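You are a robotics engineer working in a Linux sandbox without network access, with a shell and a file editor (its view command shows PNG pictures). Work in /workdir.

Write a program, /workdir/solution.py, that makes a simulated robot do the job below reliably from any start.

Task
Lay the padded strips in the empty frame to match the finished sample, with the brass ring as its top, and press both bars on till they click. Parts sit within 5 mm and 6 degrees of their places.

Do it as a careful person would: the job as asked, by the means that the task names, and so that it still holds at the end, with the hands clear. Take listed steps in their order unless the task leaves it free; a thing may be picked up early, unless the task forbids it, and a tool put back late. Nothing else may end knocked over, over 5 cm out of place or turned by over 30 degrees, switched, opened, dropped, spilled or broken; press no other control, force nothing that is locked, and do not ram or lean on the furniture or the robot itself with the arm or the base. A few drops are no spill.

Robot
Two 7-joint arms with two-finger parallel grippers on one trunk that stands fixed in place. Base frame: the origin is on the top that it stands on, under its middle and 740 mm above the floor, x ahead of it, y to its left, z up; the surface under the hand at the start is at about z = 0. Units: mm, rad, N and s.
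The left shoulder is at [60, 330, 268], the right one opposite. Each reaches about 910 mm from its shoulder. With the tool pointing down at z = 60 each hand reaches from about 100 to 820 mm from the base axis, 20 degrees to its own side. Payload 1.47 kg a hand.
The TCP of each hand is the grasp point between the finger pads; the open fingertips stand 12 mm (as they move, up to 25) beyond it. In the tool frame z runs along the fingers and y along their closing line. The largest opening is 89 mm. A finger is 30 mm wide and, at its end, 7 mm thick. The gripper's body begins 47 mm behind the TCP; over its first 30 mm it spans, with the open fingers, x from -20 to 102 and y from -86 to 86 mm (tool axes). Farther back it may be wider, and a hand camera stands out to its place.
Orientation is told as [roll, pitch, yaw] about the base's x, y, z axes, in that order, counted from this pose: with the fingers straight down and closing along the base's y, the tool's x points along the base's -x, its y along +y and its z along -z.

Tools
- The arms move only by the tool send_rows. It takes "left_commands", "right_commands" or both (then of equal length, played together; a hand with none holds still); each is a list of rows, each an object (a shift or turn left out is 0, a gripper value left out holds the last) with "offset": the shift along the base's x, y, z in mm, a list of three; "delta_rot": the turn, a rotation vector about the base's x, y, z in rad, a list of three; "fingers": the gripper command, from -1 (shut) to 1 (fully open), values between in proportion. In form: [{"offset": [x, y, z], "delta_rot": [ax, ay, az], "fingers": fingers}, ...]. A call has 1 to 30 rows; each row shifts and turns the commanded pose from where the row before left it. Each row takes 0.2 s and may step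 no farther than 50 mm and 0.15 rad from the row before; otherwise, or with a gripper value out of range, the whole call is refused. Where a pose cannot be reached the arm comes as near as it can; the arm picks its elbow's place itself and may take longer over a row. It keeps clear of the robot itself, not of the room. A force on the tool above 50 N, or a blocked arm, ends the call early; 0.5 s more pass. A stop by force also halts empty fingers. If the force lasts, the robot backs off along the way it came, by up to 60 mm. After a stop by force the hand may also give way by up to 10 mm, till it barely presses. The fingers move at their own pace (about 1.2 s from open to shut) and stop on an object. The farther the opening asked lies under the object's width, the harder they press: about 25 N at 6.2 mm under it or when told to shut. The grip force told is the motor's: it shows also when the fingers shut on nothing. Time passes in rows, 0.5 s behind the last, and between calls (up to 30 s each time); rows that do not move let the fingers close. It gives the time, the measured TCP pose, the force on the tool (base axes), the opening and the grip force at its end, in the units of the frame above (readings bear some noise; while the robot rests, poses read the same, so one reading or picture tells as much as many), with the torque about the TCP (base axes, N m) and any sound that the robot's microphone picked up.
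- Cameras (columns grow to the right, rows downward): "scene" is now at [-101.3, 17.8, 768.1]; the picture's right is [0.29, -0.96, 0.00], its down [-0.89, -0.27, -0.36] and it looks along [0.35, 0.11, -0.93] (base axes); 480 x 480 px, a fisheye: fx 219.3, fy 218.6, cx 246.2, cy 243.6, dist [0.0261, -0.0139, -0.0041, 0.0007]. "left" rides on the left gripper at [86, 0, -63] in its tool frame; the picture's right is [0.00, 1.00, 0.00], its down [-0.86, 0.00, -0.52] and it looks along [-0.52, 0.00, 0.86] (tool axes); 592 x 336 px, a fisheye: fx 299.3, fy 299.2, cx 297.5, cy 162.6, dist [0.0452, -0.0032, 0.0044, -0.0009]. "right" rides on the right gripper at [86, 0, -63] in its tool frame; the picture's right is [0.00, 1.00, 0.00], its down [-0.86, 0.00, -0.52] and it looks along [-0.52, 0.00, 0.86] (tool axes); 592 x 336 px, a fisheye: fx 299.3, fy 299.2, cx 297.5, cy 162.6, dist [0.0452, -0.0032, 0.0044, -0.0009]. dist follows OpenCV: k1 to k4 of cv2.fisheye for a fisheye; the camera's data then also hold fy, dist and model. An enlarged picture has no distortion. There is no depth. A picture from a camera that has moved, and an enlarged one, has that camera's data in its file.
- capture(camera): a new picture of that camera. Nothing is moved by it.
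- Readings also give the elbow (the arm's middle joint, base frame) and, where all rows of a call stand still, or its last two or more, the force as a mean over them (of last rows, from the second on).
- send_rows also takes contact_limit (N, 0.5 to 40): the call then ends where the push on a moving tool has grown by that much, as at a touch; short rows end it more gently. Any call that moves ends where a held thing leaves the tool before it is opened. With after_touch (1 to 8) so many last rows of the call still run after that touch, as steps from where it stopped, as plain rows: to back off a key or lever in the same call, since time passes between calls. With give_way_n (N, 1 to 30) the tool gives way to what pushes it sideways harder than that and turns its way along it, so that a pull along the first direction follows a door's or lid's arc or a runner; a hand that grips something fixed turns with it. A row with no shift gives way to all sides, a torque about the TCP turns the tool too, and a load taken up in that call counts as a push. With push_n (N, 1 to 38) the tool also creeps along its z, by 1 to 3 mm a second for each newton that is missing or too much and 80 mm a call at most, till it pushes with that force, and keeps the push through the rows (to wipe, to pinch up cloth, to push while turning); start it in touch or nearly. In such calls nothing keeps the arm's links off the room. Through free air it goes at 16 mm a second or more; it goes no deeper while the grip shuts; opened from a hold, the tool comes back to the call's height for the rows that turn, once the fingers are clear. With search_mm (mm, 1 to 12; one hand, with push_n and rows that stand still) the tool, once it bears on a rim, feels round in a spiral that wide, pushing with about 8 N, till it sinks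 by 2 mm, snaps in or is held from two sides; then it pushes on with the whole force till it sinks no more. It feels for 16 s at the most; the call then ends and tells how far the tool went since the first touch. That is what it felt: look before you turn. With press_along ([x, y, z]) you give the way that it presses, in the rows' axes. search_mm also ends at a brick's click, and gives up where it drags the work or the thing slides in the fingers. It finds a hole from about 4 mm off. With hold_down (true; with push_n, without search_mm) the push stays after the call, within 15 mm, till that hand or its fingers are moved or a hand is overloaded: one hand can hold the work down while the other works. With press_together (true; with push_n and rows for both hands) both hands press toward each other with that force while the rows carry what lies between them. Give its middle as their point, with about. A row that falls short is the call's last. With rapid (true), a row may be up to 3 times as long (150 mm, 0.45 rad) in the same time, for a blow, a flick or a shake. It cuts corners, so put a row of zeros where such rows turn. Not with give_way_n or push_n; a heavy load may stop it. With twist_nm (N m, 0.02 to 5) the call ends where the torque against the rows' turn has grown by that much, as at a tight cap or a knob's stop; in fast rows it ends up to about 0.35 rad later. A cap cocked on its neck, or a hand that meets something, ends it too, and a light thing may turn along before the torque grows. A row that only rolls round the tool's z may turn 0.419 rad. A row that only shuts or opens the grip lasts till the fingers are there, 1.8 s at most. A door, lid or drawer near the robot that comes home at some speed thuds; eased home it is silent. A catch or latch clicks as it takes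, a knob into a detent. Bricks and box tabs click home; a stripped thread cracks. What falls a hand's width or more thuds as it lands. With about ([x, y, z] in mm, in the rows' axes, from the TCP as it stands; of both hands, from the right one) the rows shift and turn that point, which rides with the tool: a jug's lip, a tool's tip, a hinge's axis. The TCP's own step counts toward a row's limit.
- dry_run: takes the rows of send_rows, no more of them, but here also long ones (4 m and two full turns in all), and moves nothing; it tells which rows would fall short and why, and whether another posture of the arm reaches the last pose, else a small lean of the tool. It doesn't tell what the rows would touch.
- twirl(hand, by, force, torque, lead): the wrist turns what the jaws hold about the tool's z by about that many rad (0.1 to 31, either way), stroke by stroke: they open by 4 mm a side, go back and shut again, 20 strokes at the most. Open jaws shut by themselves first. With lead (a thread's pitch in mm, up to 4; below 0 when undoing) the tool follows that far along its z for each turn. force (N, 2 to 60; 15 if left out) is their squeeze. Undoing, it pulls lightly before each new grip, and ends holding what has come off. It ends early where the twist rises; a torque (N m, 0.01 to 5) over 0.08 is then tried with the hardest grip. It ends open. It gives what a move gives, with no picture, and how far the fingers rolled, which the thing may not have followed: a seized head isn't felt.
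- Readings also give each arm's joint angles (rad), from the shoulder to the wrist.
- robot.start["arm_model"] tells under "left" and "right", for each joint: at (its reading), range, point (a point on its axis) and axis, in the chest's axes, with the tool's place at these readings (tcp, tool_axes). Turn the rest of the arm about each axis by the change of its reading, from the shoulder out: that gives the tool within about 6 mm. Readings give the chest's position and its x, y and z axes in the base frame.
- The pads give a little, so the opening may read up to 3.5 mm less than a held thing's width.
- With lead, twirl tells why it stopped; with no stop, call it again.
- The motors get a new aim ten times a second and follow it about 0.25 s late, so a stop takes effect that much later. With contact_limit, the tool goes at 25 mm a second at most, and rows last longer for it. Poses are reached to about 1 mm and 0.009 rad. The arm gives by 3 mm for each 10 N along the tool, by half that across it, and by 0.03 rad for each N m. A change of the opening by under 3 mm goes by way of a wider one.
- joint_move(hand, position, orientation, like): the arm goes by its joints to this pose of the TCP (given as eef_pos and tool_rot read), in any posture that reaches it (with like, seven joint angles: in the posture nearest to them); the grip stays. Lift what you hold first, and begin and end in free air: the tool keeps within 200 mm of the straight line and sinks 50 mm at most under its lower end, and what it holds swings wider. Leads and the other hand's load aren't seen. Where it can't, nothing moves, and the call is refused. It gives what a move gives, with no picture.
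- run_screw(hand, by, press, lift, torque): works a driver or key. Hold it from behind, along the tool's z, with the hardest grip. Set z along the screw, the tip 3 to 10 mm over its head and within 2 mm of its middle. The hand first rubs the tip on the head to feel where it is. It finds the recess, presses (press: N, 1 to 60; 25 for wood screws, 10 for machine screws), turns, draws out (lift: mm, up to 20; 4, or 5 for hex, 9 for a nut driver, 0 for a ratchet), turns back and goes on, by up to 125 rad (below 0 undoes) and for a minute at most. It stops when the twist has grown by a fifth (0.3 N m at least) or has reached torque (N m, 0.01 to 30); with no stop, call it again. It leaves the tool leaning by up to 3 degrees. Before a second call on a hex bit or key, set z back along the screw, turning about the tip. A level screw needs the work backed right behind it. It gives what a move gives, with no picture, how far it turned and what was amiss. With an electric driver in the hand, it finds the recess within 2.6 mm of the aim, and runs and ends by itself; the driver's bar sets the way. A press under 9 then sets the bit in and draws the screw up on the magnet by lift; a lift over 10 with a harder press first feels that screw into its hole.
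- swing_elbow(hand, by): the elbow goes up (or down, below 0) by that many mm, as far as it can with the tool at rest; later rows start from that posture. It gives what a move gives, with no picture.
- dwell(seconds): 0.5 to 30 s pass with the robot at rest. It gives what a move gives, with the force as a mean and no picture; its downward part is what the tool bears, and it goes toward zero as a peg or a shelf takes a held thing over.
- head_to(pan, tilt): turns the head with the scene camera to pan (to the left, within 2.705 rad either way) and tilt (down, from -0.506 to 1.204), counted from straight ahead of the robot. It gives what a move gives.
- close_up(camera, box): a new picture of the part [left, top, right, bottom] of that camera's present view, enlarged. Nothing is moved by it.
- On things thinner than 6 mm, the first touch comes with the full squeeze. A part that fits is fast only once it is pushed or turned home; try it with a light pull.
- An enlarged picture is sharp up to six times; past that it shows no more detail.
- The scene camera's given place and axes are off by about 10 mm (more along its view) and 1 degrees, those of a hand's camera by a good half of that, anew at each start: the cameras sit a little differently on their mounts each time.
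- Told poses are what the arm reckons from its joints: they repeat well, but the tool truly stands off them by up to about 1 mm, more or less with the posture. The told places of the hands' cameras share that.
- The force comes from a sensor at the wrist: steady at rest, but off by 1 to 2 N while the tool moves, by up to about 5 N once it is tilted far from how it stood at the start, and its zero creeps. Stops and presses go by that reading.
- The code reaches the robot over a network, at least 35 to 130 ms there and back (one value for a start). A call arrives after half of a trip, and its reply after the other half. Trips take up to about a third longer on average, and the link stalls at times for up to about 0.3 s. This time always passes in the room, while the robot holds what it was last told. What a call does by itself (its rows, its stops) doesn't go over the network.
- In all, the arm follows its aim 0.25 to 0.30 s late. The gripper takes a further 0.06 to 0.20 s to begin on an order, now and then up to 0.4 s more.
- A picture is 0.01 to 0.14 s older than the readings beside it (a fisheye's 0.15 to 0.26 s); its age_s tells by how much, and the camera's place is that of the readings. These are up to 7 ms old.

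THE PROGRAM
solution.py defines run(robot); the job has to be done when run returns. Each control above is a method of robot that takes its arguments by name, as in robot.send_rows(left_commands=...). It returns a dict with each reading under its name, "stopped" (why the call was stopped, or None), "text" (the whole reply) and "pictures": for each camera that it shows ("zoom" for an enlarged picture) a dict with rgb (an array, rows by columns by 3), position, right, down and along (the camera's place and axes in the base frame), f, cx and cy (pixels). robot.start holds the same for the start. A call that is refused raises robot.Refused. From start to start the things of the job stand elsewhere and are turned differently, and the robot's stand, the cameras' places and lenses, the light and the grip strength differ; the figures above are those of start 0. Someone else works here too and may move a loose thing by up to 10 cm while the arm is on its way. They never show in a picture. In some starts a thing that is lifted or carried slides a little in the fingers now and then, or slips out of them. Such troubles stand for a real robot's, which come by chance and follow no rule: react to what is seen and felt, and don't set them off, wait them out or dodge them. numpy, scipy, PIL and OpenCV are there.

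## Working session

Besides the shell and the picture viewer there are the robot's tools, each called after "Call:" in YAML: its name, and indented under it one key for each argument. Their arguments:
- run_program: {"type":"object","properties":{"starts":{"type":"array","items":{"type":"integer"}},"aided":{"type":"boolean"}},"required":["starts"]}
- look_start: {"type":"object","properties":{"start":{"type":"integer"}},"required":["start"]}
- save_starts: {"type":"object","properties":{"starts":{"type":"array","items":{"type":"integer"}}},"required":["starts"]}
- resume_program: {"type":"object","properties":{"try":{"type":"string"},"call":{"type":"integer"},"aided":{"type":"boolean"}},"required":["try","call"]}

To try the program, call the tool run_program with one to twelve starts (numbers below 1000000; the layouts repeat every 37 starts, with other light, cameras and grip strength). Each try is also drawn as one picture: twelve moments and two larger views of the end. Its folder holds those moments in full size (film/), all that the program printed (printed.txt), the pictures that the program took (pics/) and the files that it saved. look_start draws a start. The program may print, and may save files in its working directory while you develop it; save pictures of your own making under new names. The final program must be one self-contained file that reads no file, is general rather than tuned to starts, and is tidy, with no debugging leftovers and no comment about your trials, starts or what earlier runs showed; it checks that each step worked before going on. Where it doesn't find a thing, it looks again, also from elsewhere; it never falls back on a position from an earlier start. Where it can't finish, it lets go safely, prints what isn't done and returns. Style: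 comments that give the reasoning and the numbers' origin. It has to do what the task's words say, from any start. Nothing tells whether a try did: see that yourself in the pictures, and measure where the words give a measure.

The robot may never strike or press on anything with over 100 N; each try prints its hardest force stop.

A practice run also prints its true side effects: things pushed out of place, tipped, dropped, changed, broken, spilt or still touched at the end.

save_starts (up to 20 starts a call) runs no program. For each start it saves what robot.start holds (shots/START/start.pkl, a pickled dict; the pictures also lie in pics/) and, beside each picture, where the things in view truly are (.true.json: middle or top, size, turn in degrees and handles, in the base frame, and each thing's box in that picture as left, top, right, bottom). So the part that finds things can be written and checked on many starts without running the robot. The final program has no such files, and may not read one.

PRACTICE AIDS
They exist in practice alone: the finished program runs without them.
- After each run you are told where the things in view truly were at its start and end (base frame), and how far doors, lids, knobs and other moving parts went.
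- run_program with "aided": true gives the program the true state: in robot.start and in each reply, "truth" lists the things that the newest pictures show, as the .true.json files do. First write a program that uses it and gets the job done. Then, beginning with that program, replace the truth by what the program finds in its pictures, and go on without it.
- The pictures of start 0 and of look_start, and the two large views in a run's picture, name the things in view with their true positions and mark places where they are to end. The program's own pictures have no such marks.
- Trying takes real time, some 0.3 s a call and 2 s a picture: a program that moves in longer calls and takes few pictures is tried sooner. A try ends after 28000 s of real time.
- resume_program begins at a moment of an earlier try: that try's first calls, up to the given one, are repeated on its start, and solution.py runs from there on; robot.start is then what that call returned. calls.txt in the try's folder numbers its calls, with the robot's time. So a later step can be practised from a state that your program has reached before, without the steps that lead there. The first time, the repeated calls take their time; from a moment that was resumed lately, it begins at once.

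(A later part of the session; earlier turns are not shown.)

```bash
cd /workdir; sed -n 520,1030p src/e_job.py; cat src/f_run.py
```

```text
        self.holding = grasp
        lowest = (arm.pose(arm.load[:, :3])[:, 2] - arm.load[:, 3]).min()
        arm.move(arm.aim.shifted(Z * 12), arm.aim.shifted(Z * max(20, CLUTTER + 18 - lowest)), step=15)
        self.still_held(grasp, part)

    def shove(self, part):
        """Pushes a part that can't be gripped by 35 mm toward more room, with the shut fingers."""
        level, half = part.footprint()
        room, pushes = self.room(~self.occupied(part)), []
        outline = box_points(-half * (1, 1, 0), half * (1, 1, 0), 5)
        spots = [(s * X, 0) for s in (1, -1)] + [(s * Y, at) for s in (1, -1) for at in (-0.7, 0, 0.7)]
        for (way, at), yaw, lean in itertools.product(spots, np.arange(8) * np.pi / 4, LEANS):
            R = turn(Z, yaw) @ turn(Y, lean) @ DOWN
            # The shut fingertips measure 30 by 14 mm. They go down 4 mm behind it, half-way.
            tips = box_points((-15, -7, fingertip(0)), (15, 7, fingertip(0))) @ R.T
            back = np.abs(way) @ half + (tips @ way).max() + 4
            start = level @ Pose(X * at * half[0] - way * back - Z * tips[:, 2].min(), R)
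            ahead = self.chart.at(room, level(outline + 35 * way))
            pushes.append((start, level.R @ way * 39, 10 * abs(lean) - np.minimum(ahead, 25).mean()))
        starts, ways, costs = zip(*pushes)
        costs, ranked = costs + self.crowding(part, starts, [0] * len(starts)), []
        for arm in self.arms:
            poses = [*starts, *(s.shifted(Z * 45) for s in starts), *map(Pose.shifted, starts, ways)]
            gaps = arm.feasible(poses, 0)[1].reshape(3, -1).min(0)
            ranked += [(costs[i] - min(gaps[i], 10) + 20 * near_any(starts[i].p, part.shoved), i, arm)
                       for i in np.flatnonzero(gaps > 0)]
        part.failed.clear()
        if not ranked:
            part.doubts += 1
            raise Trouble(f"no hand can get at {part}")
        _, i, arm = min(ranked, key=lambda r: r[0])
        start = lifted(starts[i], arm.tip_error)
        note("shove", arm.hand, start, way=ways[i], cost=_)
        part.shoved.append(start.p)
        arm.grip(0)
        arm.travel(start.shifted(Z * 45))
        if arm.feel(start):
            # A strip slides at under 1 N; more means that it has met something.
            arm.feel(start.shifted(ways[i]), 3.0)
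            part.pose = part.pose.shifted((arm.pose.p - start.p) * (0.9, 0.9, 0))
        arm.move(arm.aim.shifted(-0.1 * ways[i]), arm.aim.shifted(Z * 50 - 0.1 * ways[i]))
        arm.grip(32)

    def free_table(self, points):
        """Which of the points are clear of the furniture and of the robot's white feet."""
        free = points[..., 0] > 0
        for arm in self.arms:
            free &= np.linalg.norm((points - arm.shoulder)[..., :2], axis=-1) > 70
        for pose, low, high in self.furniture:
            free &= box_distance(pose.inv()(points), low, high) > 5
        return free

    def occupied(self, part):
        """The chart's cells that the frame, the other loose parts, furniture or robot stand on."""
        chart = self.chart
        taken = ~self.free_table(chart.points) | chart.within(Pose(), np.array([50, 50]))
        taken |= chart.within(self.frame, np.array([OUTER, RING + 15]), 10)
        for other in self.left_over():
            if other.pose and other is not part:
                taken |= chart.within(*other.footprint(), 5)
        return taken

    @staticmethod
    def room(free):
        """For each of the chart's cells, how far it is to the nearest one that isn't free."""
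        cells = cv2.distanceTransform(np.pad(free, 1).astype(np.uint8), cv2.DIST_L2, 5)
        return cells[1:-1, 1:-1] * Chart.CELL

    def approach(self, grasp, part):
        """To 45 mm short of the grasp."""
        arm, above = grasp.arm, lifted(grasp.tool, 45)
        try:
            if np.abs(arm.postures([above])[0][0] - arm.q).max() > 0.5:
                arm.travel(above)
            arm.move(above, opening=grasp.opening)
        except Trouble:
            part.failed.append(grasp)
            raise
        if abs(arm.opening - grasp.opening) > 1.5:
            arm.grip(grasp.opening)

    def let_go(self, part, pose):
        self.holding.arm.load, self.holding, part.pose = NO_LOAD, None, pose
        part.failed, part.mirages, part.searched, part.facing = [], [], 1.0, np.zeros(2)

    def still_held(self, grasp, part):
        if grasp.arm.opening < grasp.width - 5:
            raise Trouble(f"{part} slipped out of the fingers")

    def in_hand(self, grasp, part, view):
        """Measures how the held part sits: between the pads it can only slide and pitch."""
        tool, best = grasp.arm.pose, (0, grasp.held)
        # Its edges can't be told against another part of its colour.
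        view = copy.copy(view)
        for other in self.parts:
            if other is not part and other.pose and kind(other) == kind(part):
                pose = self.frame @ other.slot if other.done else other.pose
                view.block_box(pose, -other.half - 3, other.half + 3)
        for along in sorted(np.arange(-198, 199, 9), key=abs):
            guess = grasp.held @ Pose(X * along)
            if abs(guess.p[0]) < part.half[0] + 10 and best[0] < 0.55:
                # Most often it sits as it was taken, so that is believed more readily.
                for belief, depth, pitch in ((1.0, 0.3, 0.004), (0.8, 2.5, 0.08)):
                    fit = fit_part([view], part, tool @ guess, (5, 0.5, depth, 0.002, pitch, 0.005),
                                   (5, 2.5, 1))
                    # The end under the camera tells the place well; the far one only roughly.
                    near, far = fit.ends[::1 if guess.R[0, 0] > 0 else -1]
                    sure = (fit.score * top_agrees(view, part, fit.pose) * belief
                            * (near if near >= 0 else far / 2) * (0.8 if along else 1))
                    best = max(best, (sure, tool.inv() @ fit.pose), key=lambda b: b[0])
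        note("in hand", grasp.held, best[1], sure=best[0])
        dump("hand", [view], part, tool @ grasp.held, tool=tool)
        return best

    def free_spots(self, grasp, part, axes):
        """Where the held part, turned to axes and any yaw, can be put: (x, y, yaw, tool), best first."""
        arm, chart, free = grasp.arm, self.chart, ~self.occupied(part)
        # Closing fills in the places of the parts that have been taken away since.
        room = np.maximum(*(self.room(free & (cv2.morphologyEx(
            np.uint8(chart.like[ground] > 0.5), cv2.MORPH_CLOSE, chart.disc(22)) > 0))
            for ground in ("wood", "tray")))
        balls = np.vstack([hand_balls(grasp.width + 8), arm.load])
        # Close to the robot the hands can hardly turn, and the floor there passes for the table.
        places = chart.points[::12, ::12][room[::12, ::12] > 30] * (1, 1, 0)
        places, spots = places[places[:, 0] > 240], []
        for yaw in np.arange(0, 2 * np.pi, np.pi / 8):
            tool = part.resting(0, 0, turn(Z, yaw) @ axes, 0) @ grasp.held.inv()
            centres = tool(balls[:, :3])
            low = centres[:, 2] - balls[:, 3] < CLUTTER
            spare = (chart.at(room, places[:, None] + centres[low]) - balls[low, 3]).min(1)
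            # The chart is good to about 10 mm.
            spots += [(np.linalg.norm(p - arm.pose.p) / 200 + np.linalg.norm(p - self.frame.p) / 100
                       - min(s, 45) / 8 + 5 * near_any(p, part.put),
                       *p[:2], yaw, tool.shifted(p)) for p, s in zip(places, spare) if s > 12]
        spots = sorted(spots, key=lambda spot: spot[0])[:900]
        if not spots:
            return []
        q, gaps = arm.feasible([spot[-1].shifted(Z * up) for up in (0, 65) for spot in spots],
                               grasp.width + 8)
        order = sorted(np.flatnonzero(gaps.reshape(2, -1).min(0) > 12),
                       key=lambda i: spots[i][0] + np.abs(q[i] - arm.q).max())
        return [spots[i][1:] for i in order]

    def set_down(self, grasp, part):
        """Puts the part where it can be taken better, tipping it a quarter turn toward upright."""
        arm, up = grasp.arm, np.abs(part.pose.R[2]).argmax()
        y, z = grasp.held.R[1].round(), np.eye(3)[up] * np.sign(part.pose.R[2, up])
        level = np.array([np.cross(y, z), y, z])
        # Rolled about x, the face that looks along +y or -y comes up.
        way = 0 if upright(part.pose) or grasp.slid else level[1, 2] or 1
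        spots = self.free_spots(grasp, part, turn(X, way * TIPPED) @ level)
        grasp.tries += 1
        if not spots:
            raise Trouble(f"there is no room to put {part} down")

        def outcome(spot):
            return part.resting(*spot[:2], turn(Z, spot[2]) @ turn(X, way * np.pi / 2) @ level, 0)

        def handy(spot):
            again = self.best_grasp(part, outcome(spot), skews=(0,))
            return again and again.direct

        placers = [a for a in self.arms if self.way_in(a, part, Pose(Z * 28, DOWN))]
        likely = [spot for spot in spots
                  if any(270 < np.hypot(*(spot[:2] - a.shoulder[:2])) < 660 for a in placers)]
        spot = next(filter(handy, likely[:8]), (likely or spots)[0])
        tool = spot[-1]
        note("set down", np.array(spot[:3]), tool, way=way)
        part.put.append(outcome(spot).p)
        arm.travel(tool.shifted(Z * 65))
        self.still_held(grasp, part)
        if arm.feel(tool.shifted(Z * (TRAY + 8)), 3.0, step=5):
            arm.feel(tool.shifted(Z * -6), 2.0, step=2)
        if grasp.slid or arm.pose.p[2] > tool.p[2] + TRAY + 4:
            # If it hangs aslant, its lower end touches first; 8 N turn it level between the pads.
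            arm.feel(tool.shifted(Z * -6), 8.0)
        note("down", arm.pose, want=tool.p, force=arm.force)
        if arm.pose.p[2] > tool.p[2] + TRAY + 8 and not grasp.slid:
            raise Trouble(f"{part} met something above the table")
        arm.grip(grasp.width + (4.5 if way else 8))
        self.let_go(part, outcome(spot))
        part.fell |= bool(way or grasp.slid)
        if way:
            part.facing = part.pose.R[:2, 2]
            # Loosened, it leans back on the upper finger, which rolls it over its edge.
            arm.move(arm.aim.shifted(turn(Z, spot[2]) @ Y * -way * SWEEP + 2 * Z), step=4)
        arm.move(lifted(arm.aim, 20), lifted(arm.aim, 20).shifted(Z * 50), step=20)
        peek(arm, part)

    # ------------------------------------------------------------------------ laying

    def over_frame(self, grasp, part):
        """Carries the part over the frame and measures both; gives the pose that lays it."""
        arm = grasp.arm
        for _ in range(3):
            way = self.way_in(arm, part, grasp.held)
            if way is None:
                break
            arm.travel(way[0])
            self.still_held(grasp, part)
            view, hover = arm.look(), arm.aim
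            held = self.check_hold(grasp, part, view)
            if held is None:
                part.doubts += 1
                grasp.slid, grasp.direct = True, False
                raise Trouble(f"{part} doesn't sit in the fingers as it was taken")
            grasp.held, arm.load = held, load_of(part, held)
            # Held near its end, the hand's own small turns would swing the other end too far.
            if abs(held.p[0]) > 0.7 * part.half[0] + 2:
                break
            view.block_box(hover @ held, -part.half - 2, part.half + 2)
            if self.check_frame(arm, view):
                note("frame", self.frame)
                return max(self.slot_tools(part, held), key=lambda t: t.R[:, 1] @ way[1].R[:, 1])
        grasp.direct = False
        raise Trouble(f"{part} can't be laid as it is held, or the frame isn't where it was")

    def check_hold(self, grasp, part, view):
        """How the part sits in the hand, or None. A slide is believed once two views show it."""
        arm, hover, pale = grasp.arm, grasp.arm.aim, part.colour in CHECKS
        asides = [hover.shifted(hover.R @ by) for by in
                  ((110, 0, 0), (0, 150, 0), (0, -150, 0), (70, 0, 0), (0, 0, -80))]
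        poses = [p for p, gap in zip(asides, arm.feasible(asides, arm.opening)[1]) if gap > 5]
        # Pale cloth in the hand's shadow hardly shows against the felt, so it isn't tried there.
        poses = [None] * (not pale) + poses
        # One that has pitched between the pads still fits a level hold by about 0.55.
        need = 0.3 if pale else max(0.3, 0.62 - 0.1 * part.doubts)
        seen, best = [grasp.held], (need, None)
        for k, pose in enumerate(poses):
            if pose:
                arm.move(pose)
                view = arm.look()
            self.still_held(grasp, part)
            sure, held = self.in_hand(grasp, part, view)
            if sure > 0.3:
                if any(abs(held.p[0] - other.p[0]) < 3 for other in seen):
                    best = max(best, (sure, held), key=lambda b: b[0])
                seen.append(held)
            if best[1] and best[0] > (0.6 if pale else 0.75) - 0.05 * k:
                break
        return best[1]

    def room_for_tips(self, grasp, tool):
        """How far over the pose tool the fingertips stay just above the strips that lie there."""
        reach = fingertip(grasp.width) + grasp.arm.tip_error
        tips = tool([(x, s * (grasp.width / 2 + 3.5), reach) for x in (-15, 15) for s in (1, -1)])
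        over_strips = any(box_distance((self.frame @ p.slot).inv()(tips)[:, :2], -p.half[:2],
                                       p.half[:2]).min() < 2 for p in self.parts if p.done)
        return (TOP + 1.0 - tips[:, 2].min()) * over_strips

    def free_sides(self, part):
        """The ways along and across a strip's place in which nothing has been laid yet."""
        away, axis = self.frame.R @ self.lay @ (-1, 1, 0), self.frame.R @ part.slot.R[:, 0]
        return axis * (axis @ away), away - axis * (axis @ away)

    def lay_strip(self, grasp, part):
        arm = grasp.arm
        home = self.over_frame(grasp, part)
        rise = max(1.2, self.room_for_tips(grasp, home))
        along, across = self.free_sides(part)
        against_rail = (self.frame.R @ part.slot.p) @ across > INNER - WIDE
        # After a misfit it starts farther off, to sweep home whatever stuck out into its place;
        # but toward a rail's pegs there are only 5.5 mm, so the middle of that is tried first.
        aside, by_pegs = ((ASIDE, 2.9), (9, 2), (16, 4.2))[part.misfits % 3]
        by_along, by_across = (way * (by_pegs if against_rail and abs(way @ self.frame.R[:, 1]) > 0.5 else aside)
                               for way in (along, across))
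        note("lay", home, rise=rise, tight=against_rail, aside=aside)
        start = home.shifted(by_along + by_across)
        arm.move(start.shifted(Z * 60), start.shifted(Z * (HIGH + 8)))
        part.misfits += 1
        if against_rail:
            # The gap is hardly wider than the strip. The rail is lower than the strips, so this
            # one is first slid against them over it; then its leading end is dipped, to meet
            # the end rail while the other end still clears the one opposite.
            step = RAIL - FLOOR
            high = self.lower(grasp, part, start.shifted(Z * step), max(rise - step, 2.5))
            level = home.shifted(by_along - OVERRUN * across + Z * (step + high))
            arm.move(level, step=2)
            arm.settle(level)
            note("level", arm.pose, want=level.p, force=arm.force)
            middle = Pose((self.frame @ part.slot).p)
            dipped = middle @ Pose(R=turn(np.cross(along, Z), DIP / part.half[0])) @ middle.inv() @ home
            # It no longer presses on its neighbours, or it would drag the frame along by them.
            end = dipped.shifted(Z * max(DIP + high - 0.5, self.room_for_tips(grasp, dipped))
                                 - 2 * OVERRUN * along)
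            lag = (arm.aim.p - arm.pose.p) * (1, 1, 0)
            end = end.shifted(Z * self.lower(grasp, part, end.shifted(by_along + lag), 0))
        else:
            end = home.shifted(Z * self.lower(grasp, part, start, rise) - OVERRUN * (along + across))
        arm.move(end, step=2)
        arm.settle(end)
        note("end", arm.pose, want=end.p, force=arm.force, turn=rotvec(end.R @ arm.pose.R.T))
        self.still_held(grasp, part)
        arm.grip(grasp.width + 7)
        self.let_go(part, self.frame @ part.slot)
        self.press_home(arm, part, arm.clicks)

    @staticmethod
    def lower(grasp, part, floor, height):
        """Lowers the held part to that height over the pose floor; gives the height it's left at."""
        arm = grasp.arm
        if arm.feel(floor.shifted(Z * height), 3.0):
            return height
        met = arm.pose.p[2] - floor.p[2]
        note("lower", arm.pose, met=met, force=arm.force)
        # Rails and strips stand 8 to 18 mm over the felt. A touch much lower than that only
        # means that the part hangs low in the fingers; a higher one, that it hangs aslant.
        if met > HIGH + 1:
            grasp.slid, grasp.direct = True, False
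        if met > 4.5:
            raise Trouble(f"{part} met something {met:.1f} mm too high")
        return max(height, met + 1)

    def nearly_home(self, part):
        """Whether the part lies flat in its place, or a strip so near that a finger can't go between."""
        off = (self.frame @ part.slot).inv() @ part.pose
        if not upright(off) or abs(off.p[2]) > 3:
            return False
        if part.is_bar:
            return np.abs(off.p).max() < 3 and abs(np.sin(off.yaw)) < 0.04
        along, across = np.array(self.free_sides(part)) @ (part.pose.p - self.frame(part.slot.p))
        skew = np.sin(2 * off.yaw) / 2 if part.is_square else np.sin(off.yaw)
        return -3 < along < part.half[0] and -3 < across < 25 and abs(skew) < 0.35

    def push_home(self, arm, part):
        """Pushes a strip into its place with the shut fingers, from the side and then the end."""
        along, across = self.free_sides(part)
        tool = max(self.slot_tools(part, Pose(Z * (fingertip(0) + HIGH / 2 - DEPTH), DOWN)),
                   key=lambda t: t.R[:, 1] @ arm.pose.R[:, 1]).shifted(Z * arm.tip_error)
        corners = part.pose(box_points(-part.half, part.half)) - self.frame(part.slot.p)
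        # The shut fingertips measure 14 by 30 mm.
        for way, half, finger, abreast in ((across, part.half[1], 7, corners.mean(0) @ along),
                                           (along, part.half[0], 15, 0)):
            out = (corners @ way).max() - half
            if out > 1.5:
                end = tool.shifted(along * abreast + way * (half + finger - OVERRUN))
                start = end.shifted(way * (out + 4))
                note("push", start, out=out)
                arm.travel(lifted(start, 40))
                arm.grip(0)
                if not arm.feel(start, 3.0):
                    raise Trouble(f"the fingers didn't get down beside {part}")
                arm.move(end, step=3)
                arm.settle(end)
                peek(arm, part)
                arm.move(end.shifted(way * 2), lifted(end.shifted(way * 2), 40))

    def press(self, arm, point, newtons):
        """Presses on a point with the shut fingertips; gives how much higher it felt it."""
        touch = Pose(point + Z * (fingertip(0) + arm.tip_error), straight_down(arm.pose))
        above = lifted(touch, 14)
        if np.linalg.norm((arm.pose.p - touch.p)[:2]) > 2 or arm.opening > 2:
            arm.move(Pose((*arm.aim.p[:2], max(above.p[2], arm.aim.p[2] + 9)), arm.aim.R), above)
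            arm.grip(0)
        arm.feel(lifted(touch, -3 - 0.4 * newtons), newtons, step=2.0)
        note("press", newtons, high=arm.pose.p[2] - touch.p[2], force=arm.force)
        return arm.pose.p[2] - touch.p[2]

    def press_home(self, arm, part, clicks):
        """Presses on a part that lies in its place, and calls it done if it lies as it should."""
        place = self.frame @ part.slot
        if part.is_bar:
            # Free of the fingers, it centres itself on the pegs as it is pressed.
            for along, newtons in ((0, 10.0), (PEG_ALONG, 25.0), (-PEG_ALONG, 25.0), (0, 25.0)):
                proud = self.press(arm, place((along, 0, BAR[2] / 2 - SNAP)), newtons)
                # Still on top of a peg, it isn't forced.
                if abs(proud) > PEG - 3 or (arm.clicks > clicks and abs(proud) < 2):
                    break
            if arm.clicks == clicks:
                print(f"no click was heard from {part}")
        else:
            # A light touch tells whether it lies on the felt; a firm one frees it if it's wedged.
            proud = self.press(arm, place(Z * HIGH / 2), 3.0)
            if proud > 1.5:
                proud = self.press(arm, place(Z * HIGH / 2), 12.0)
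        part.done = abs(proud) < 2
        arm.move(arm.aim.shifted(Z * 8), arm.aim.shifted(Z * 55), opening=32)
        if not part.done:
            raise Trouble(f"{part} doesn't lie flat in its place: its top is off by {proud:.1f} mm")
        part.pose = place

    def fit_bar(self, grasp, part):
        arm, clicks = grasp.arm, grasp.arm.clicks
        home = self.over_frame(grasp, part)
        middle = self.frame @ part.slot
        arm.move(home.shifted(Z * 50), home.shifted(Z * (PEG + 5)))
        # The pegs' chamfers catch it from 1.3 mm off. If it comes down on their tops instead,
        # it is tried that much to each side and turned each way, as along, across and yaw.
        for by in [(0, 0, 0), *(s * np.diag([1.4, 1.1, 0.014])[i] for i in (1, 0, 2) for s in (1, -1)),
                   *box_points((-1.6, -1.3, 0), (1.6, 1.3, 0))[::2]]:
            above = (slid(middle, by) @ middle.inv() @ home).shifted(Z * (PEG + 2.5))
            arm.move(arm.aim.shifted(Z * (above.p[2] - arm.aim.p[2])), above)
            arm.settle(above)
            arm.feel(arm.aim.shifted(Z * -PEG), 8.0, step=1.5)
            note("on pegs", np.array(by), high=arm.pose.p[2] - home.p[2], force=arm.force)
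            self.still_held(grasp, part)
            if arm.pose.p[2] - home.p[2] < PEG - 3:
                break
        else:
            raise Trouble(f"{part} doesn't find the pegs")
        arm.grip(grasp.width + 10)
        self.let_go(part, middle)
        self.press_home(arm, part, clicks)

    # ------------------------------------------------------------------------ the whole

    def prepare(self):
        """Reads the sample, finds the frame and the parts, and fits the cameras to them."""
        if not self.furniture:
            # Nothing is known of the room yet, but straight up from the start the way is free.
            for arm in self.arms:
                arm.joint_move(PARKED)
        self.read_the_sample()
        self.survey()
        if not self.spot_frame(self.chart):
            raise Trouble("the frame can't be found")
        first = self.frame
        for arm in sorted(self.arms, key=lambda a: -np.linalg.norm(a.shoulder - self.frame.p)):
            self.calibrate(arm)
            note("calibrated", arm.hand, self.frame, mount=arm.mount * (1, 1, 1, 100, 100, 100), tip=arm.tip_error)
        # The frame, now known well, shows how far the scene camera's told place is off,
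        # provided that it still stands where that camera first saw it.
        self.survey()
        seen = self.chart.find_frame()
        if seen and np.linalg.norm(first.p - seen[0].p) < 6 and np.linalg.norm(self.frame.p - first.p) < 40:
            off = self.frame.p - seen[0].p
            self.scene_mount[:3] += off @ self.chart.views[0].told.R
            self.sample = self.sample.shifted(off)
        else:
            self.spot_frame(self.chart)
        self.resurvey()
        self.ready = True
        save(self, "prep")

    def step(self):
        """The next thing to do, from what is known now."""
        grasp = self.holding
        if not self.ready:
            self.prepare()
        elif grasp is None:
            self.take(self.left_over()[0])
        elif not grasp.direct or grasp.tries > 1:
            # After two failures in one hold, the hold itself is in doubt.
            grasp.slid |= grasp.tries > 1
            self.set_down(grasp, grasp.part)
        else:
            grasp.tries += 1
            (self.fit_bar if grasp.part.is_bar else self.lay_strip)(grasp, grasp.part)

    def left_over(self):
        return [part for part in self.parts if not part.done]

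    def recover(self):
        """After trouble: a lost part is written off, and the hands go up out of the clutter."""
        grasp = self.holding
        if grasp:
            # Fingers that have lost their part need a moment to shut.
            grasp.arm.call("dwell", seconds=0.5)
            if grasp.arm.opening < grasp.width - 5:
                fell_at = grasp.arm.pose @ grasp.held
                self.let_go(grasp.part, Pose.flat(*fell_at.p[:2], 13, fell_at.yaw))
                grasp.part.fell = True
        for arm in self.arms:
            if arm.pose.p[2] < 95:
                arm.move(arm.aim.shifted(Z * (100 - arm.aim.p[2])), step=15, contact_limit=20)
            if not self.ready:
                # The scene camera is needed next.
                arm.park()

    def attempt(self, action):
        """Tells whether the action went through; if not, says why and makes the hands safe."""
        for next_action in (action, self.recover):
            try:
                next_action()
                return next_action is action
            except FAILURES as why:
                print(why)
        return False

    def work(self):
        """Steps on until all is done, or until STEPS in a row have finished no part."""
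        fruitless = 0
        while (self.left_over() or not self.ready) and fruitless < STEPS:
            before = len(self.left_over())
            self.attempt(self.step)
            fruitless += 1 if self.ready else STEPS / 4
            if len(self.left_over()) < before:
                fruitless = 0
                save(self, "p%02d" % (18 - len(self.left_over())))
                note("saved", 18 - len(self.left_over()), real=time.time() - T0)

    def release_here(self):
        """Lowers what is held onto whatever lies under it and lets go."""
        grasp, arm = self.holding, self.holding.arm
        arm.feel(Pose((*arm.aim.p[:2], 20), arm.aim.R), 3.0)
        arm.grip(grasp.width + 12)
        self.let_go(grasp.part, None)
        self.recover()

    def leave(self):
        """Puts down what is still held and takes both hands away."""
        if self.holding:
            self.attempt(lambda: self.set_down(self.holding, self.holding.part))
        if self.holding:
            self.attempt(self.release_here)
        for arm in self.arms:
            self.attempt(arm.park)


def run(robot):
    job = Job(robot)
    job.work()
    job.leave()
    if not job.ready:
        print("Not done: the sample or the frame couldn't be made out, so nothing was laid.")
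    elif job.left_over():
        print("Not done:", ", ".join(map(str, job.left_over())))
    else:
        print("All strips are laid and both bars are on.")
```

```bash
cd /workdir; cat src/b_arm.py; cat x4.py; cat bm.py
```

```text
# ---------------------------------------------------------------------------- the arms

# Straight up, an arm is out of the other's way and hides little from the scene camera.
PARKED = np.array([0.8, -0.1, 0.0, 0.6, 0.0, 0.5, 0.0])

# The links as chains of balls, read off pictures of the arm standing straight up:
# the joint that carries it, from, to (from the shoulder, y toward the other arm) and radius.
LINKS = [(1, (0, 0, 0), (0, 10, 0), 55), (2, (0, 75, 0), (0, 60, 100), 52),
         (2, (0, 60, 100), (0, 0, 170), 50), (3, (0, 0, 170), (52, 0, 293), 52),
         (4, (52, -70, 293), (-25, -65, 320), 48), (4, (-25, -65, 320), (-25, -30, 430), 46),
         (4, (-25, -30, 430), (-25, 0, 500), 46), (5, (-25, 0, 500), (-25, -10, 635), 45),
         (5, (-25, -10, 635), (-25, -50, 635), 45), (6, (-25, 0, 635), (-101, 0, 635), 45),
         (6, (-101, 0, 635), (-101, 0, 740), 42)]


def chain(a, b, radius):
    """Balls (x, y, z, radius) along a line, no farther apart than their radius."""
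    count = int(np.linalg.norm(np.subtract(b, a)) / radius) + 2
    return np.linspace((*a, radius), (*b, radius), count)


# The scene camera's pole, with its foot and the bracket above that.
POLE = np.vstack([chain((0, 0, 5), (0, 0, 30), 48), chain((0, 0, 60), (0, 0, 100), 30),
                  chain((-50, 0, 102), (45, 0, 102), 26), chain((0, 0, 120), (-130, 0, 760), 22)])


NO_LOAD = np.zeros((0, 4))
CAMERA = np.array([86.0, 0, -63])   # a hand camera's place in the tool's axes


def fingertip(opening):
    """How far the tips stand beyond the TCP: each finger swings on a link of 55 mm."""
    return np.sqrt(55 ** 2 - ((opening - 18) / 2) ** 2) - 30.04


def straight_down(tool):
    """The tool's axes if it pointed straight down with its fingers closing the same way."""
    return turn(Z, np.arctan2(-tool.R[0, 1], tool.R[1, 1])) @ DOWN


def hand_balls(opening):
    """The gripper with its camera as balls in the tool's axes."""
    tip, y = fingertip(opening), opening / 2
    balls = [(0, 0, -75, 35), (0, 0, -110, 40), (88, 0, -68, 18), (55, 0, -85, 20),
             (-38, 0, -90, 20)]
    for s in (1, -1):
        balls += [(x, s * (y + 3.5), tip - 3.5, 3.5) for x in (-11.5, 0, 11.5)]
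        balls += [(x, s * (y + 7), tip - 24, 7) for x in (-8, 8)]
        balls += [(0, s * (y + 14), tip - 45, 14), (0, s * (y + 26), -50, 16)]
    return np.array(balls, float)


def in_sight(tool, points):
    """Which points a hand's camera shows well: within its picture and short of the fingers."""
    x, y, z = np.moveaxis(tool.inv()(points) - CAMERA, -1, 0)
    return (-x > 0.03 * z) & (-x < 0.74 * z) & (np.abs(y) < 1.1 * z)


def ball_gaps(a, b):
    """For each set of balls in a, the least gap to any ball in b."""
    apart = np.sqrt(np.maximum((a[..., :3] ** 2).sum(-1)[..., None] + (b[:, :3] ** 2).sum(-1)
                               - 2 * a[..., :3] @ b[:, :3].T, 0))
    return (apart - a[..., 3:] - b[:, 3]).min((-1, -2))


def box_gaps(balls, boxes):
    """For each set of balls, the least gap to any of the boxes (pose, low, high)."""
    gaps = [(box_distance(pose.inv()(balls[..., :3]), low, high) - balls[..., 3]).min(-1)
            for pose, low, high in boxes]
    return np.min(gaps + [np.full(balls.shape[:-2], 1e3)], 0)


class Arm:
    """One arm: what it can reach, what it would meet, and its moves."""

    def __init__(self, robot, hand, readings, furniture):
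        self.robot, self.hand, self.readings, self.furniture = robot, hand, readings, furniture
        model = robot.start["arm_model"][hand]
        chest = Pose(robot.start["chest position"], np.array(robot.start["chest axes"]).T)
        self.limits = np.array(model["range"]).T
        self.points, self.axes = chest(model["point"]), unit(np.array(model["axis"]) @ chest.R.T)
        self.tcp = chest @ Pose(model["tcp"], np.array(model["tool_axes"]).T)
        # The model is told for the start's angles; move it to where all angles are zero.
        R, p = self.links(-np.array([model["at"]]))
        self.points = np.einsum("ijk,ik->ij", R[0, :7], self.points) + p[0, :7]
        self.axes = np.einsum("ijk,ik->ij", R[0, :7], self.axes)
        self.tcp = Pose(p[0, 7], R[0, 7]) @ self.tcp
        self.shoulder = self.points[0]
        inward = (1, -np.sign(self.shoulder[1]), 1)
        chains = [chain(self.shoulder + np.multiply(a, inward),
                        self.shoulder + np.multiply(b, inward), r) for _, a, b, r in LINKS]
        self.link_balls = np.vstack(chains)
        self.link_of = np.concatenate([[link[0]] * len(c) for link, c in zip(LINKS, chains)])
        self.column = chain((*self.shoulder[:2], 45), self.shoulder, 50)
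        self.foot = np.array([(*(self.shoulder * (1, 1, 0) + 50 * turn(Z, a) @ X), 14)
                              for a in np.arange(0, 2 * np.pi, np.pi / 8)])
        self.other = None
        self.mount = np.zeros(6)      # the correction of its camera's told place
        self.tip_error = 0.0          # how much farther its tips reach than the camera says
        self.load = NO_LOAD           # what it carries, as balls in the tool's axes
        self.clicks = 0               # how many the microphone has picked up during its moves
        self.aim = self.pose          # the pose last commanded; rows count from there

    @property
    def pose(self):
        R = Rotation.from_euler("xyz", self.readings[self.hand + "_tool_rot"]).as_matrix()
        return Pose(self.readings[self.hand + "_eef_pos"], R @ DOWN)

    @property
    def q(self):
        return np.array(self.readings[self.hand + "_joint angles"])

    @property
    def opening(self):
        return float(np.clip(self.readings[self.hand + "_gripper_width"], 0, 89))

    @property
    def force(self):
        return np.array(self.readings[self.hand + "_ft_force"])

    @property
    def parked(self):
        return np.abs(self.q - PARKED)[:6].max() < 0.25

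    def links(self, q):
        """How each link is turned and shifted from the zero posture, for many postures."""
        R, p = [np.tile(np.eye(3), (len(q), 1, 1))], [np.zeros((len(q), 3))]
        for point, axis, angle in zip(self.points, self.axes, q.T):
            K, angle = np.cross(np.eye(3), axis), angle[:, None, None]
            step = np.eye(3) + np.sin(angle) * K + (1 - np.cos(angle)) * (K @ K)
            p.append(p[-1] + np.einsum("nij,nj->ni", R[-1], point - step @ point))
            R.append(R[-1] @ step)
        return np.stack(R, 1), np.stack(p, 1)

    def tool_at(self, q):
        R, p = self.links(q[None])
        return Pose(p[0, 7], R[0, 7]) @ self.tcp

    def postures(self, poses):
        """Joint angles for each pose with the elbow upright, and whether they reach it well."""
        goal_p, goal_R = np.array([t.p for t in poses]), np.array([t.R for t in poses])
        out = goal_p - 200 * goal_R[:, :, 2] - self.shoulder
        bearing = np.arctan2(out[:, 1], out[:, 0])
        yaw = np.arctan2(-goal_R[:, 0, 1], goal_R[:, 1, 1])
        q = np.tile([0, 0.3, 0, 1.8, 0, 1.0, 0], (len(poses), 1))
        q[:, 0], q[:, 6] = np.sign(self.axes[0, 2]) * np.array([bearing,
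                                                                wrap(np.pi - yaw + bearing)])
        for _ in range(22):
            R, p = self.links(q)
            tcp = R[:, 7] @ self.tcp.p + p[:, 7]
            twist = np.cross(R[:, 7] @ self.tcp.R, goal_R, axis=1).sum(2) / 2
            error = np.hstack([(goal_p - tcp) / 300, twist])
            axes = np.einsum("nijk,ik->nij", R[:, :7], self.axes)
            levers = tcp[:, None] - np.einsum("nijk,ik->nij", R[:, :7], self.points) - p[:, :7]
            Jt = np.concatenate([np.cross(axes, levers) / 300, axes], 2)
            Jt[:, 2] = 0
            step = (Jt @ np.linalg.solve(Jt.transpose(0, 2, 1) @ Jt + 1e-3 * np.eye(6),
                                         error[..., None]))[..., 0]
            q += step / np.maximum(np.abs(step).max(1, keepdims=True) / 0.4, 1)
        q[:, 6] = wrap(q[:, 6])
        # Close to a joint's end or with a straight arm, rows make the elbow swing far out.
        room = np.minimum(q - self.limits[0], self.limits[1] - q)
        return q, ((np.abs(error).max(1) < 1e-3) & (room.min(1) > 0.12) & (room[:, 6] > 0.2)
                   & (q[:, 3] > 0.62) & (np.abs(q[:, 4]) < 2))

    def balls(self, q, opening, load=None):
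        """The balls of the links and those of the hand with its load, for many postures."""
        R, p = self.links(q)
        hand = np.vstack([hand_balls(opening), self.load if load is None else load])
        links = np.einsum("nijk,ik->nij", R[:, self.link_of], self.link_balls[:, :3])
        in_hand = self.tcp(hand[:, :3]) @ R[:, 7].transpose(0, 2, 1) + p[:, 7:]
        return [np.dstack([centres, np.tile(radii, (len(q), 1))]) for centres, radii in
                ((links + p[:, self.link_of], self.link_balls[:, 3]), (in_hand, hand[:, 3]))]

    def body(self, q=None):
        links, hand = self.balls((self.q if q is None else q)[None], self.opening)
        return np.vstack([self.foot, self.column, links[0], hand[0]])

    def clearance(self, q, opening, load=None):
        """The gap to the furniture and to the robot itself, with the other arm parked."""
        links, hand = self.balls(q, opening, load)
        moving = np.concatenate([links, hand], 1)
        forearm = np.concatenate([links[:, self.link_of >= 5], hand], 1)
        # The controller keeps a hand up to 31 mm off the arms' columns, by how it is turned.
        column = np.minimum(ball_gaps(forearm, self.column), ball_gaps(moving, self.other.column))
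        # The furniture is known from the scene camera only, to about 10 mm.
        return np.min([box_gaps(moving, self.furniture) - 10,
                       column - 31, ball_gaps(hand, self.foot),
                       ball_gaps(moving, np.vstack([POLE, self.other.body(PARKED)])) - 8,
                       (links[..., 2] - links[..., 3]).min(1) - CLUTTER], 0)

    def feasible(self, poses, opening, load=None):
        q, reached = self.postures(poses)
        gaps = np.full(len(q), -1e3)
        if reached.any():
            gaps[reached] = self.clearance(q[reached], opening, load)
        return q, gaps

    def call(self, control, **arguments):
        try:
            reply = getattr(self.robot, control)(**arguments)
        except self.robot.Refused as why:
            raise Refusal(f"{control} was refused: {why}") from None
        self.readings.update(reply)
        self.clicks += any(line.startswith("heard") and ("snap" in line or "click" in line)
                           for line in reply["text"].splitlines())
        return reply

    def move(self, *poses, opening=None, step=30.0, **options):
        """In straight lines through the poses, step mm a row; the fingers move meanwhile."""
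        rows, last = [], self.aim
        for pose in poses:
            shift, twist = pose.p - last.p, rotvec(pose.R @ last.R.T)
            count = int(max(np.linalg.norm(shift) / step, np.linalg.norm(twist) / 0.1)) + 1
            rows += [{"offset": (shift / count).tolist(), "delta_rot": (twist / count).tolist()}
                     for _ in range(count)]
            last = pose
        if opening is not None:
            rows[0]["fingers"] = opening / 44.5 - 1
        reply = self.call("send_rows", **{self.hand + "_commands": rows}, **options)
        strayed = np.linalg.norm(self.pose.p - last.p) > 4
        self.aim = self.pose if reply["stopped"] or strayed else last
        if not options and (reply["stopped"] or strayed):
            raise Trouble(f"the {self.hand} arm fell short: {reply['stopped']}")
        return reply

    def feel(self, pose, newtons=4.0, step=4.0):
        """Slowly to the pose, stopping at a touch; tells whether it got there freely."""
        reply = self.move(pose, step=step, contact_limit=newtons)
        return not reply["stopped"] and np.linalg.norm(self.pose.p - pose.p) < 3

    def settle(self, pose, within=0.35):
        """The joints stick about a millimetre short of their aim, so it aims past by the miss."""
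        rest = self.force
        for _ in range(3):
            shift, twist = pose.p - self.pose.p, rotvec(pose.R @ self.pose.R.T)
            if (max(np.abs(shift).max(), 80 * np.abs(twist).max()) < within
                    or np.linalg.norm(self.force - rest) > 5):
                break
            self.move(Pose(self.aim.p + shift, turn(twist, 1.0) @ self.aim.R))

    def grip(self, opening):
        self.call("send_rows", **{self.hand + "_commands": [{"fingers": opening / 44.5 - 1}]})

    def passable(self, a, b, margin):
        """Whether the joints can go straight from a to b, no nearer to things than at its ends."""
        q = np.linspace(a, b, int(np.abs(b - a).max() / 0.04) + 2)
        gaps, hand = self.clearance(q, self.opening), self.balls(q, self.opening)[1]
        heights = (hand[..., 2] - hand[..., 3]).min(1)
        R, p = self.links(q)
        tcp = R[:, 7] @ self.tcp.p + p[:, 7]
        # The last two are joint_move's own bounds of 200 and 50 mm, with a margin.
        return (gaps.min() > min(margin, gaps[0], gaps[-1]) - 2
                and heights.min() > min(CLUTTER + 10, heights[0], heights[-1]) - 2
                and np.linalg.norm(tcp - np.linspace(tcp[0], tcp[-1], len(q)), axis=1).max() < 180
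                and tcp[:, 2].min() > min(tcp[0, 2], tcp[-1, 2]) - 40)

    def stopovers(self, goal, many):
        """Postures above and beside the straight way to goal, to go round by."""
        straight, nodes = np.linspace(self.q, goal, 3 if many else 5), []
        for q in straight:
            out = (self.tool_at(q).p - self.shoulder) * (1, 1, 0)
            spots = [out, 380 * unit(out)]
            if many:
                # Drawn in or swung aside, a long part has room to turn clear of the easel.
                spots += [270 * unit(out)] + [0.85 * turn(Z, a) @ out for a in (0.3, -0.3)]
            found, reached = self.postures([
                Pose.flat(*(self.shoulder + spot)[:2], z, np.pi + np.arctan2(spot[1], spot[0]))
                @ Pose(R=DOWN) for spot in spots for z in (125, 210, 360)])
            nodes += [(*posture[:6], wrist) for posture in found[reached]
                      for wrist in (straight[:, 6] if many else q[6:])]
        nodes = np.array([PARKED, *nodes])
        return nodes[self.clearance(nodes, self.opening) > 10]

    def route(self, goal, refused, many, margin):
        """The postures on the quickest free way to goal, or None; low ways are preferred."""
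        if not refused and self.passable(self.q, goal, margin):
            return [goal]
        nodes = np.vstack([self.q, goal, self.stopovers(goal, many)])
        heights = np.array([self.tool_at(n).p[2] for n in nodes])
        # Seconds at 0.8 rad/s and one for each stop; a dropped part falls less from a low way.
        cost = np.abs(nodes[:, None] - nodes).max(-1) / 0.8 + 1 + heights / 200
        for leg in refused:
            cost[np.ix_(*(np.abs(nodes - end).max(1) < 0.15 for end in leg))] = np.inf
        checked = set()
        while True:
            total, before = dijkstra(cost, indices=0, return_predecessors=True)
            if np.isinf(total[1]):
                return None
            way = [1]
            while way[0]:
                way.insert(0, before[way[0]])
            # A blocked way is most often blocked near its ends, so those legs are tried first.
            legs = list(zip(way, way[1:]))
            for leg in legs[-1:] + legs[:-1]:
                if leg not in checked and not self.passable(*nodes[list(leg)], margin):
                    cost[leg] = np.inf
                    break
                checked.add(leg)
            else:
                return list(nodes[way[1:]])

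    def joint_move(self, q, pose=None):
        pose = pose or self.tool_at(q)
        rpy = Rotation.from_matrix(pose.R @ DOWN).as_euler("xyz")
        reply = self.call("joint_move", hand=self.hand, position=pose.p.tolist(),
                          orientation=rpy.tolist(), like=q.tolist())
        self.aim = self.pose if reply["stopped"] else pose
        if reply["stopped"]:
            raise Trouble(f"the {self.hand} arm was stopped: {reply['stopped']}")

    def go(self, goal, pose=None):
        """By a free way to the posture goal; round another way where a leg is refused."""
        refused = []
        while True:
            way = (self.route(goal, refused, False, 15) or self.route(goal, refused, True, 15)
                   or self.route(goal, refused, True, 0))
            if way is None:
                raise Trouble(f"the {self.hand} arm finds no free way")
            try:
                for k, q in enumerate(way, 1):
                    self.joint_move(q, pose if k == len(way) else None)
                return
            except Refusal:
                refused.append((self.q, q))
                note("refused", self.pose, self.tool_at(q), q=self.q * 10, to=q * 10)
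                if len(refused) == 3:
                    raise

    def park(self):
        if not self.parked:
            self.go(np.append(PARKED[:6], self.q[6] / 2))

    def travel(self, pose):
        """To the pose through free air, once the other arm is out of the way."""
        self.other.park()
        q, reached = self.postures([pose])
        if not reached[0]:
            raise Trouble(f"the {self.hand} arm can't reach {pose.p.round()}")
        self.go(q[0], pose)

    def look(self):
        """A picture from the hand, without what the fingers and the robot's own body hide."""
        # A picture is up to 0.26 s old, so the arm must have stood still for that long.
        self.call("dwell", seconds=0.5)
        view = View(self.robot.capture(camera=self.hand)["pictures"][self.hand], self.mount)
        y, tip = self.opening / 2, fingertip(self.opening)
        for s, (x, thick, back) in itertools.product((1, -1), ((16, 9, -1), (16, 19, 16),
                                                               (18, 30, 36), (20, 45, 52))):
            view.block_box(self.pose, (-x, s * (y - 0.5), -45), (x, s * (y + thick), tip - back))
        body = np.vstack([POLE, self.foot, self.column, self.other.foot, self.other.column])
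        view.block_balls(body[:, :3], body[:, 3])
        return view


def run(robot):
    global JOB
    job = JOB = Job(Spy(robot))
    job.prepare()
    rnd = np.random.default_rng(1)
    dropped = {}
    def drop(grasp, why):
        arm = grasp.arm
        arm.grip(grasp.width + 7); arm.call("dwell", seconds=0.5); arm.grip(0)
        note("DROP", grasp.part, why)
        peek(arm, grasp.part)
        job.still_held(grasp, grasp.part)
    if job.frame.p[1] < 150:
        job.parts = job.parts[-2:] + job.parts[:-2]
        old = job.over_frame
        def over(grasp, part):
            n = dropped[part] = dropped.get(part, 0) + 1
            home = old(grasp, part); arm = grasp.arm
            if part.is_bar and n < 3:
                mid = Pose((arm.aim @ grasp.held).p)
                for r in ((0.9, -0.9, 0.7, -0.7) if n == 1 else (0.0,)):
                    to = (mid @ Pose(R=turn(arm.aim.R[:, 0], r)) @ mid.inv() @ arm.aim).shifted(Z * 10)
                    if arm.feasible([to], 30)[1][0] > 25: arm.move(to); break
                drop(grasp, "hover")
            if not part.is_bar: job.parts[2:] = []; job.holding = None; raise SystemExit
            return home
        job.over_frame = over
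        keep = job.parts[2:]
        job.left_over = lambda: [p for p in job.parts if not p.done] if not all(p.done for p in job.parts[:2]) else []
    else:
        old = job.lower; oldover = job.over_frame
        def over(grasp, part):
            home = oldover(grasp, part); k = job.parts.index(part)
            if part not in dropped and k % 3 == 0 and k:
                dropped[part] = 1; drop(grasp, "hover")
            return home
        def lower(grasp, part, floor, height):
            k = job.parts.index(part)
            if part not in dropped and k % 3:
                dropped[part] = 1
                along, across = job.free_sides(part)
                if k % 3 == 2: grasp.arm.move(grasp.arm.aim.shifted(along * 9 + across * 6))
                drop(grasp, "low")
            return old(grasp, part, floor, height)
        job.lower, job.over_frame = lower, over
        job.left_over = lambda: [p for p in job.parts if not p.done] if not job.parts[8].done else []
    job.work()
    job.leave()
    note("END", *job.left_over(), real=time.time() - T0)
    builtins.print('\n' * 3000)
# benchmark helpers
from off import *
import json,sys
C=pickle.load(open('cases.pkl','rb'))
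def pic(f):
    c=json.load(open(f+'.json')); c={k:(np.array(v) if isinstance(v,list) else v) for k,v in c.items()}
    c['rgb']=cv2.imread(f+'.png')[...,::-1].copy(); return c
def views_of(c):
    out=[]
    for f,p,R,clear in c['views']:
        v=View(pic(f)); v.pose=Pose(p,R); v.clear=np.unpackbits(clear)[:v.clear.size].reshape(v.clear.shape).astype(np.float32); v.file=f; out.append(v)
    return out
def part_of(c): return Part(c['colour'],c['size'],None)
def overlay(v,part=None,pose=None,col=(255,0,0),im=None):
    if im is None:
        im=v.rgb.copy(); im[v.clear==0]=im[v.clear==0]*0.7+(50,0,0); im=im.clip(0,255).astype(np.uint8).copy()
    if pose is not None:
        O=silhouette(part,pose.inv()(v.pose.p))[3]
        for u in v.project(pose(O)): cv2.circle(im,tuple(u.round().astype(int).tolist()),0,col,-1)
    return im
if __name__=='__main__':
    ims=[]
    for i in map(int,sys.argv[1:]):
        c=C[i]; print(i,c['run'],c['call'],c['colour'],c['size'][0],c['T'] and (c['T']['centre'],c['T']['yaw'],c['T']['tilt']),c['other'] and c['other']['size'][0])
        V=views_of(c); row=[overlay(v,part_of(c),Pose(*c['guess'])) for v in V]
        ims+=row+[row[0]*0]*(3-len(row))
    sheet(ims,3)
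```

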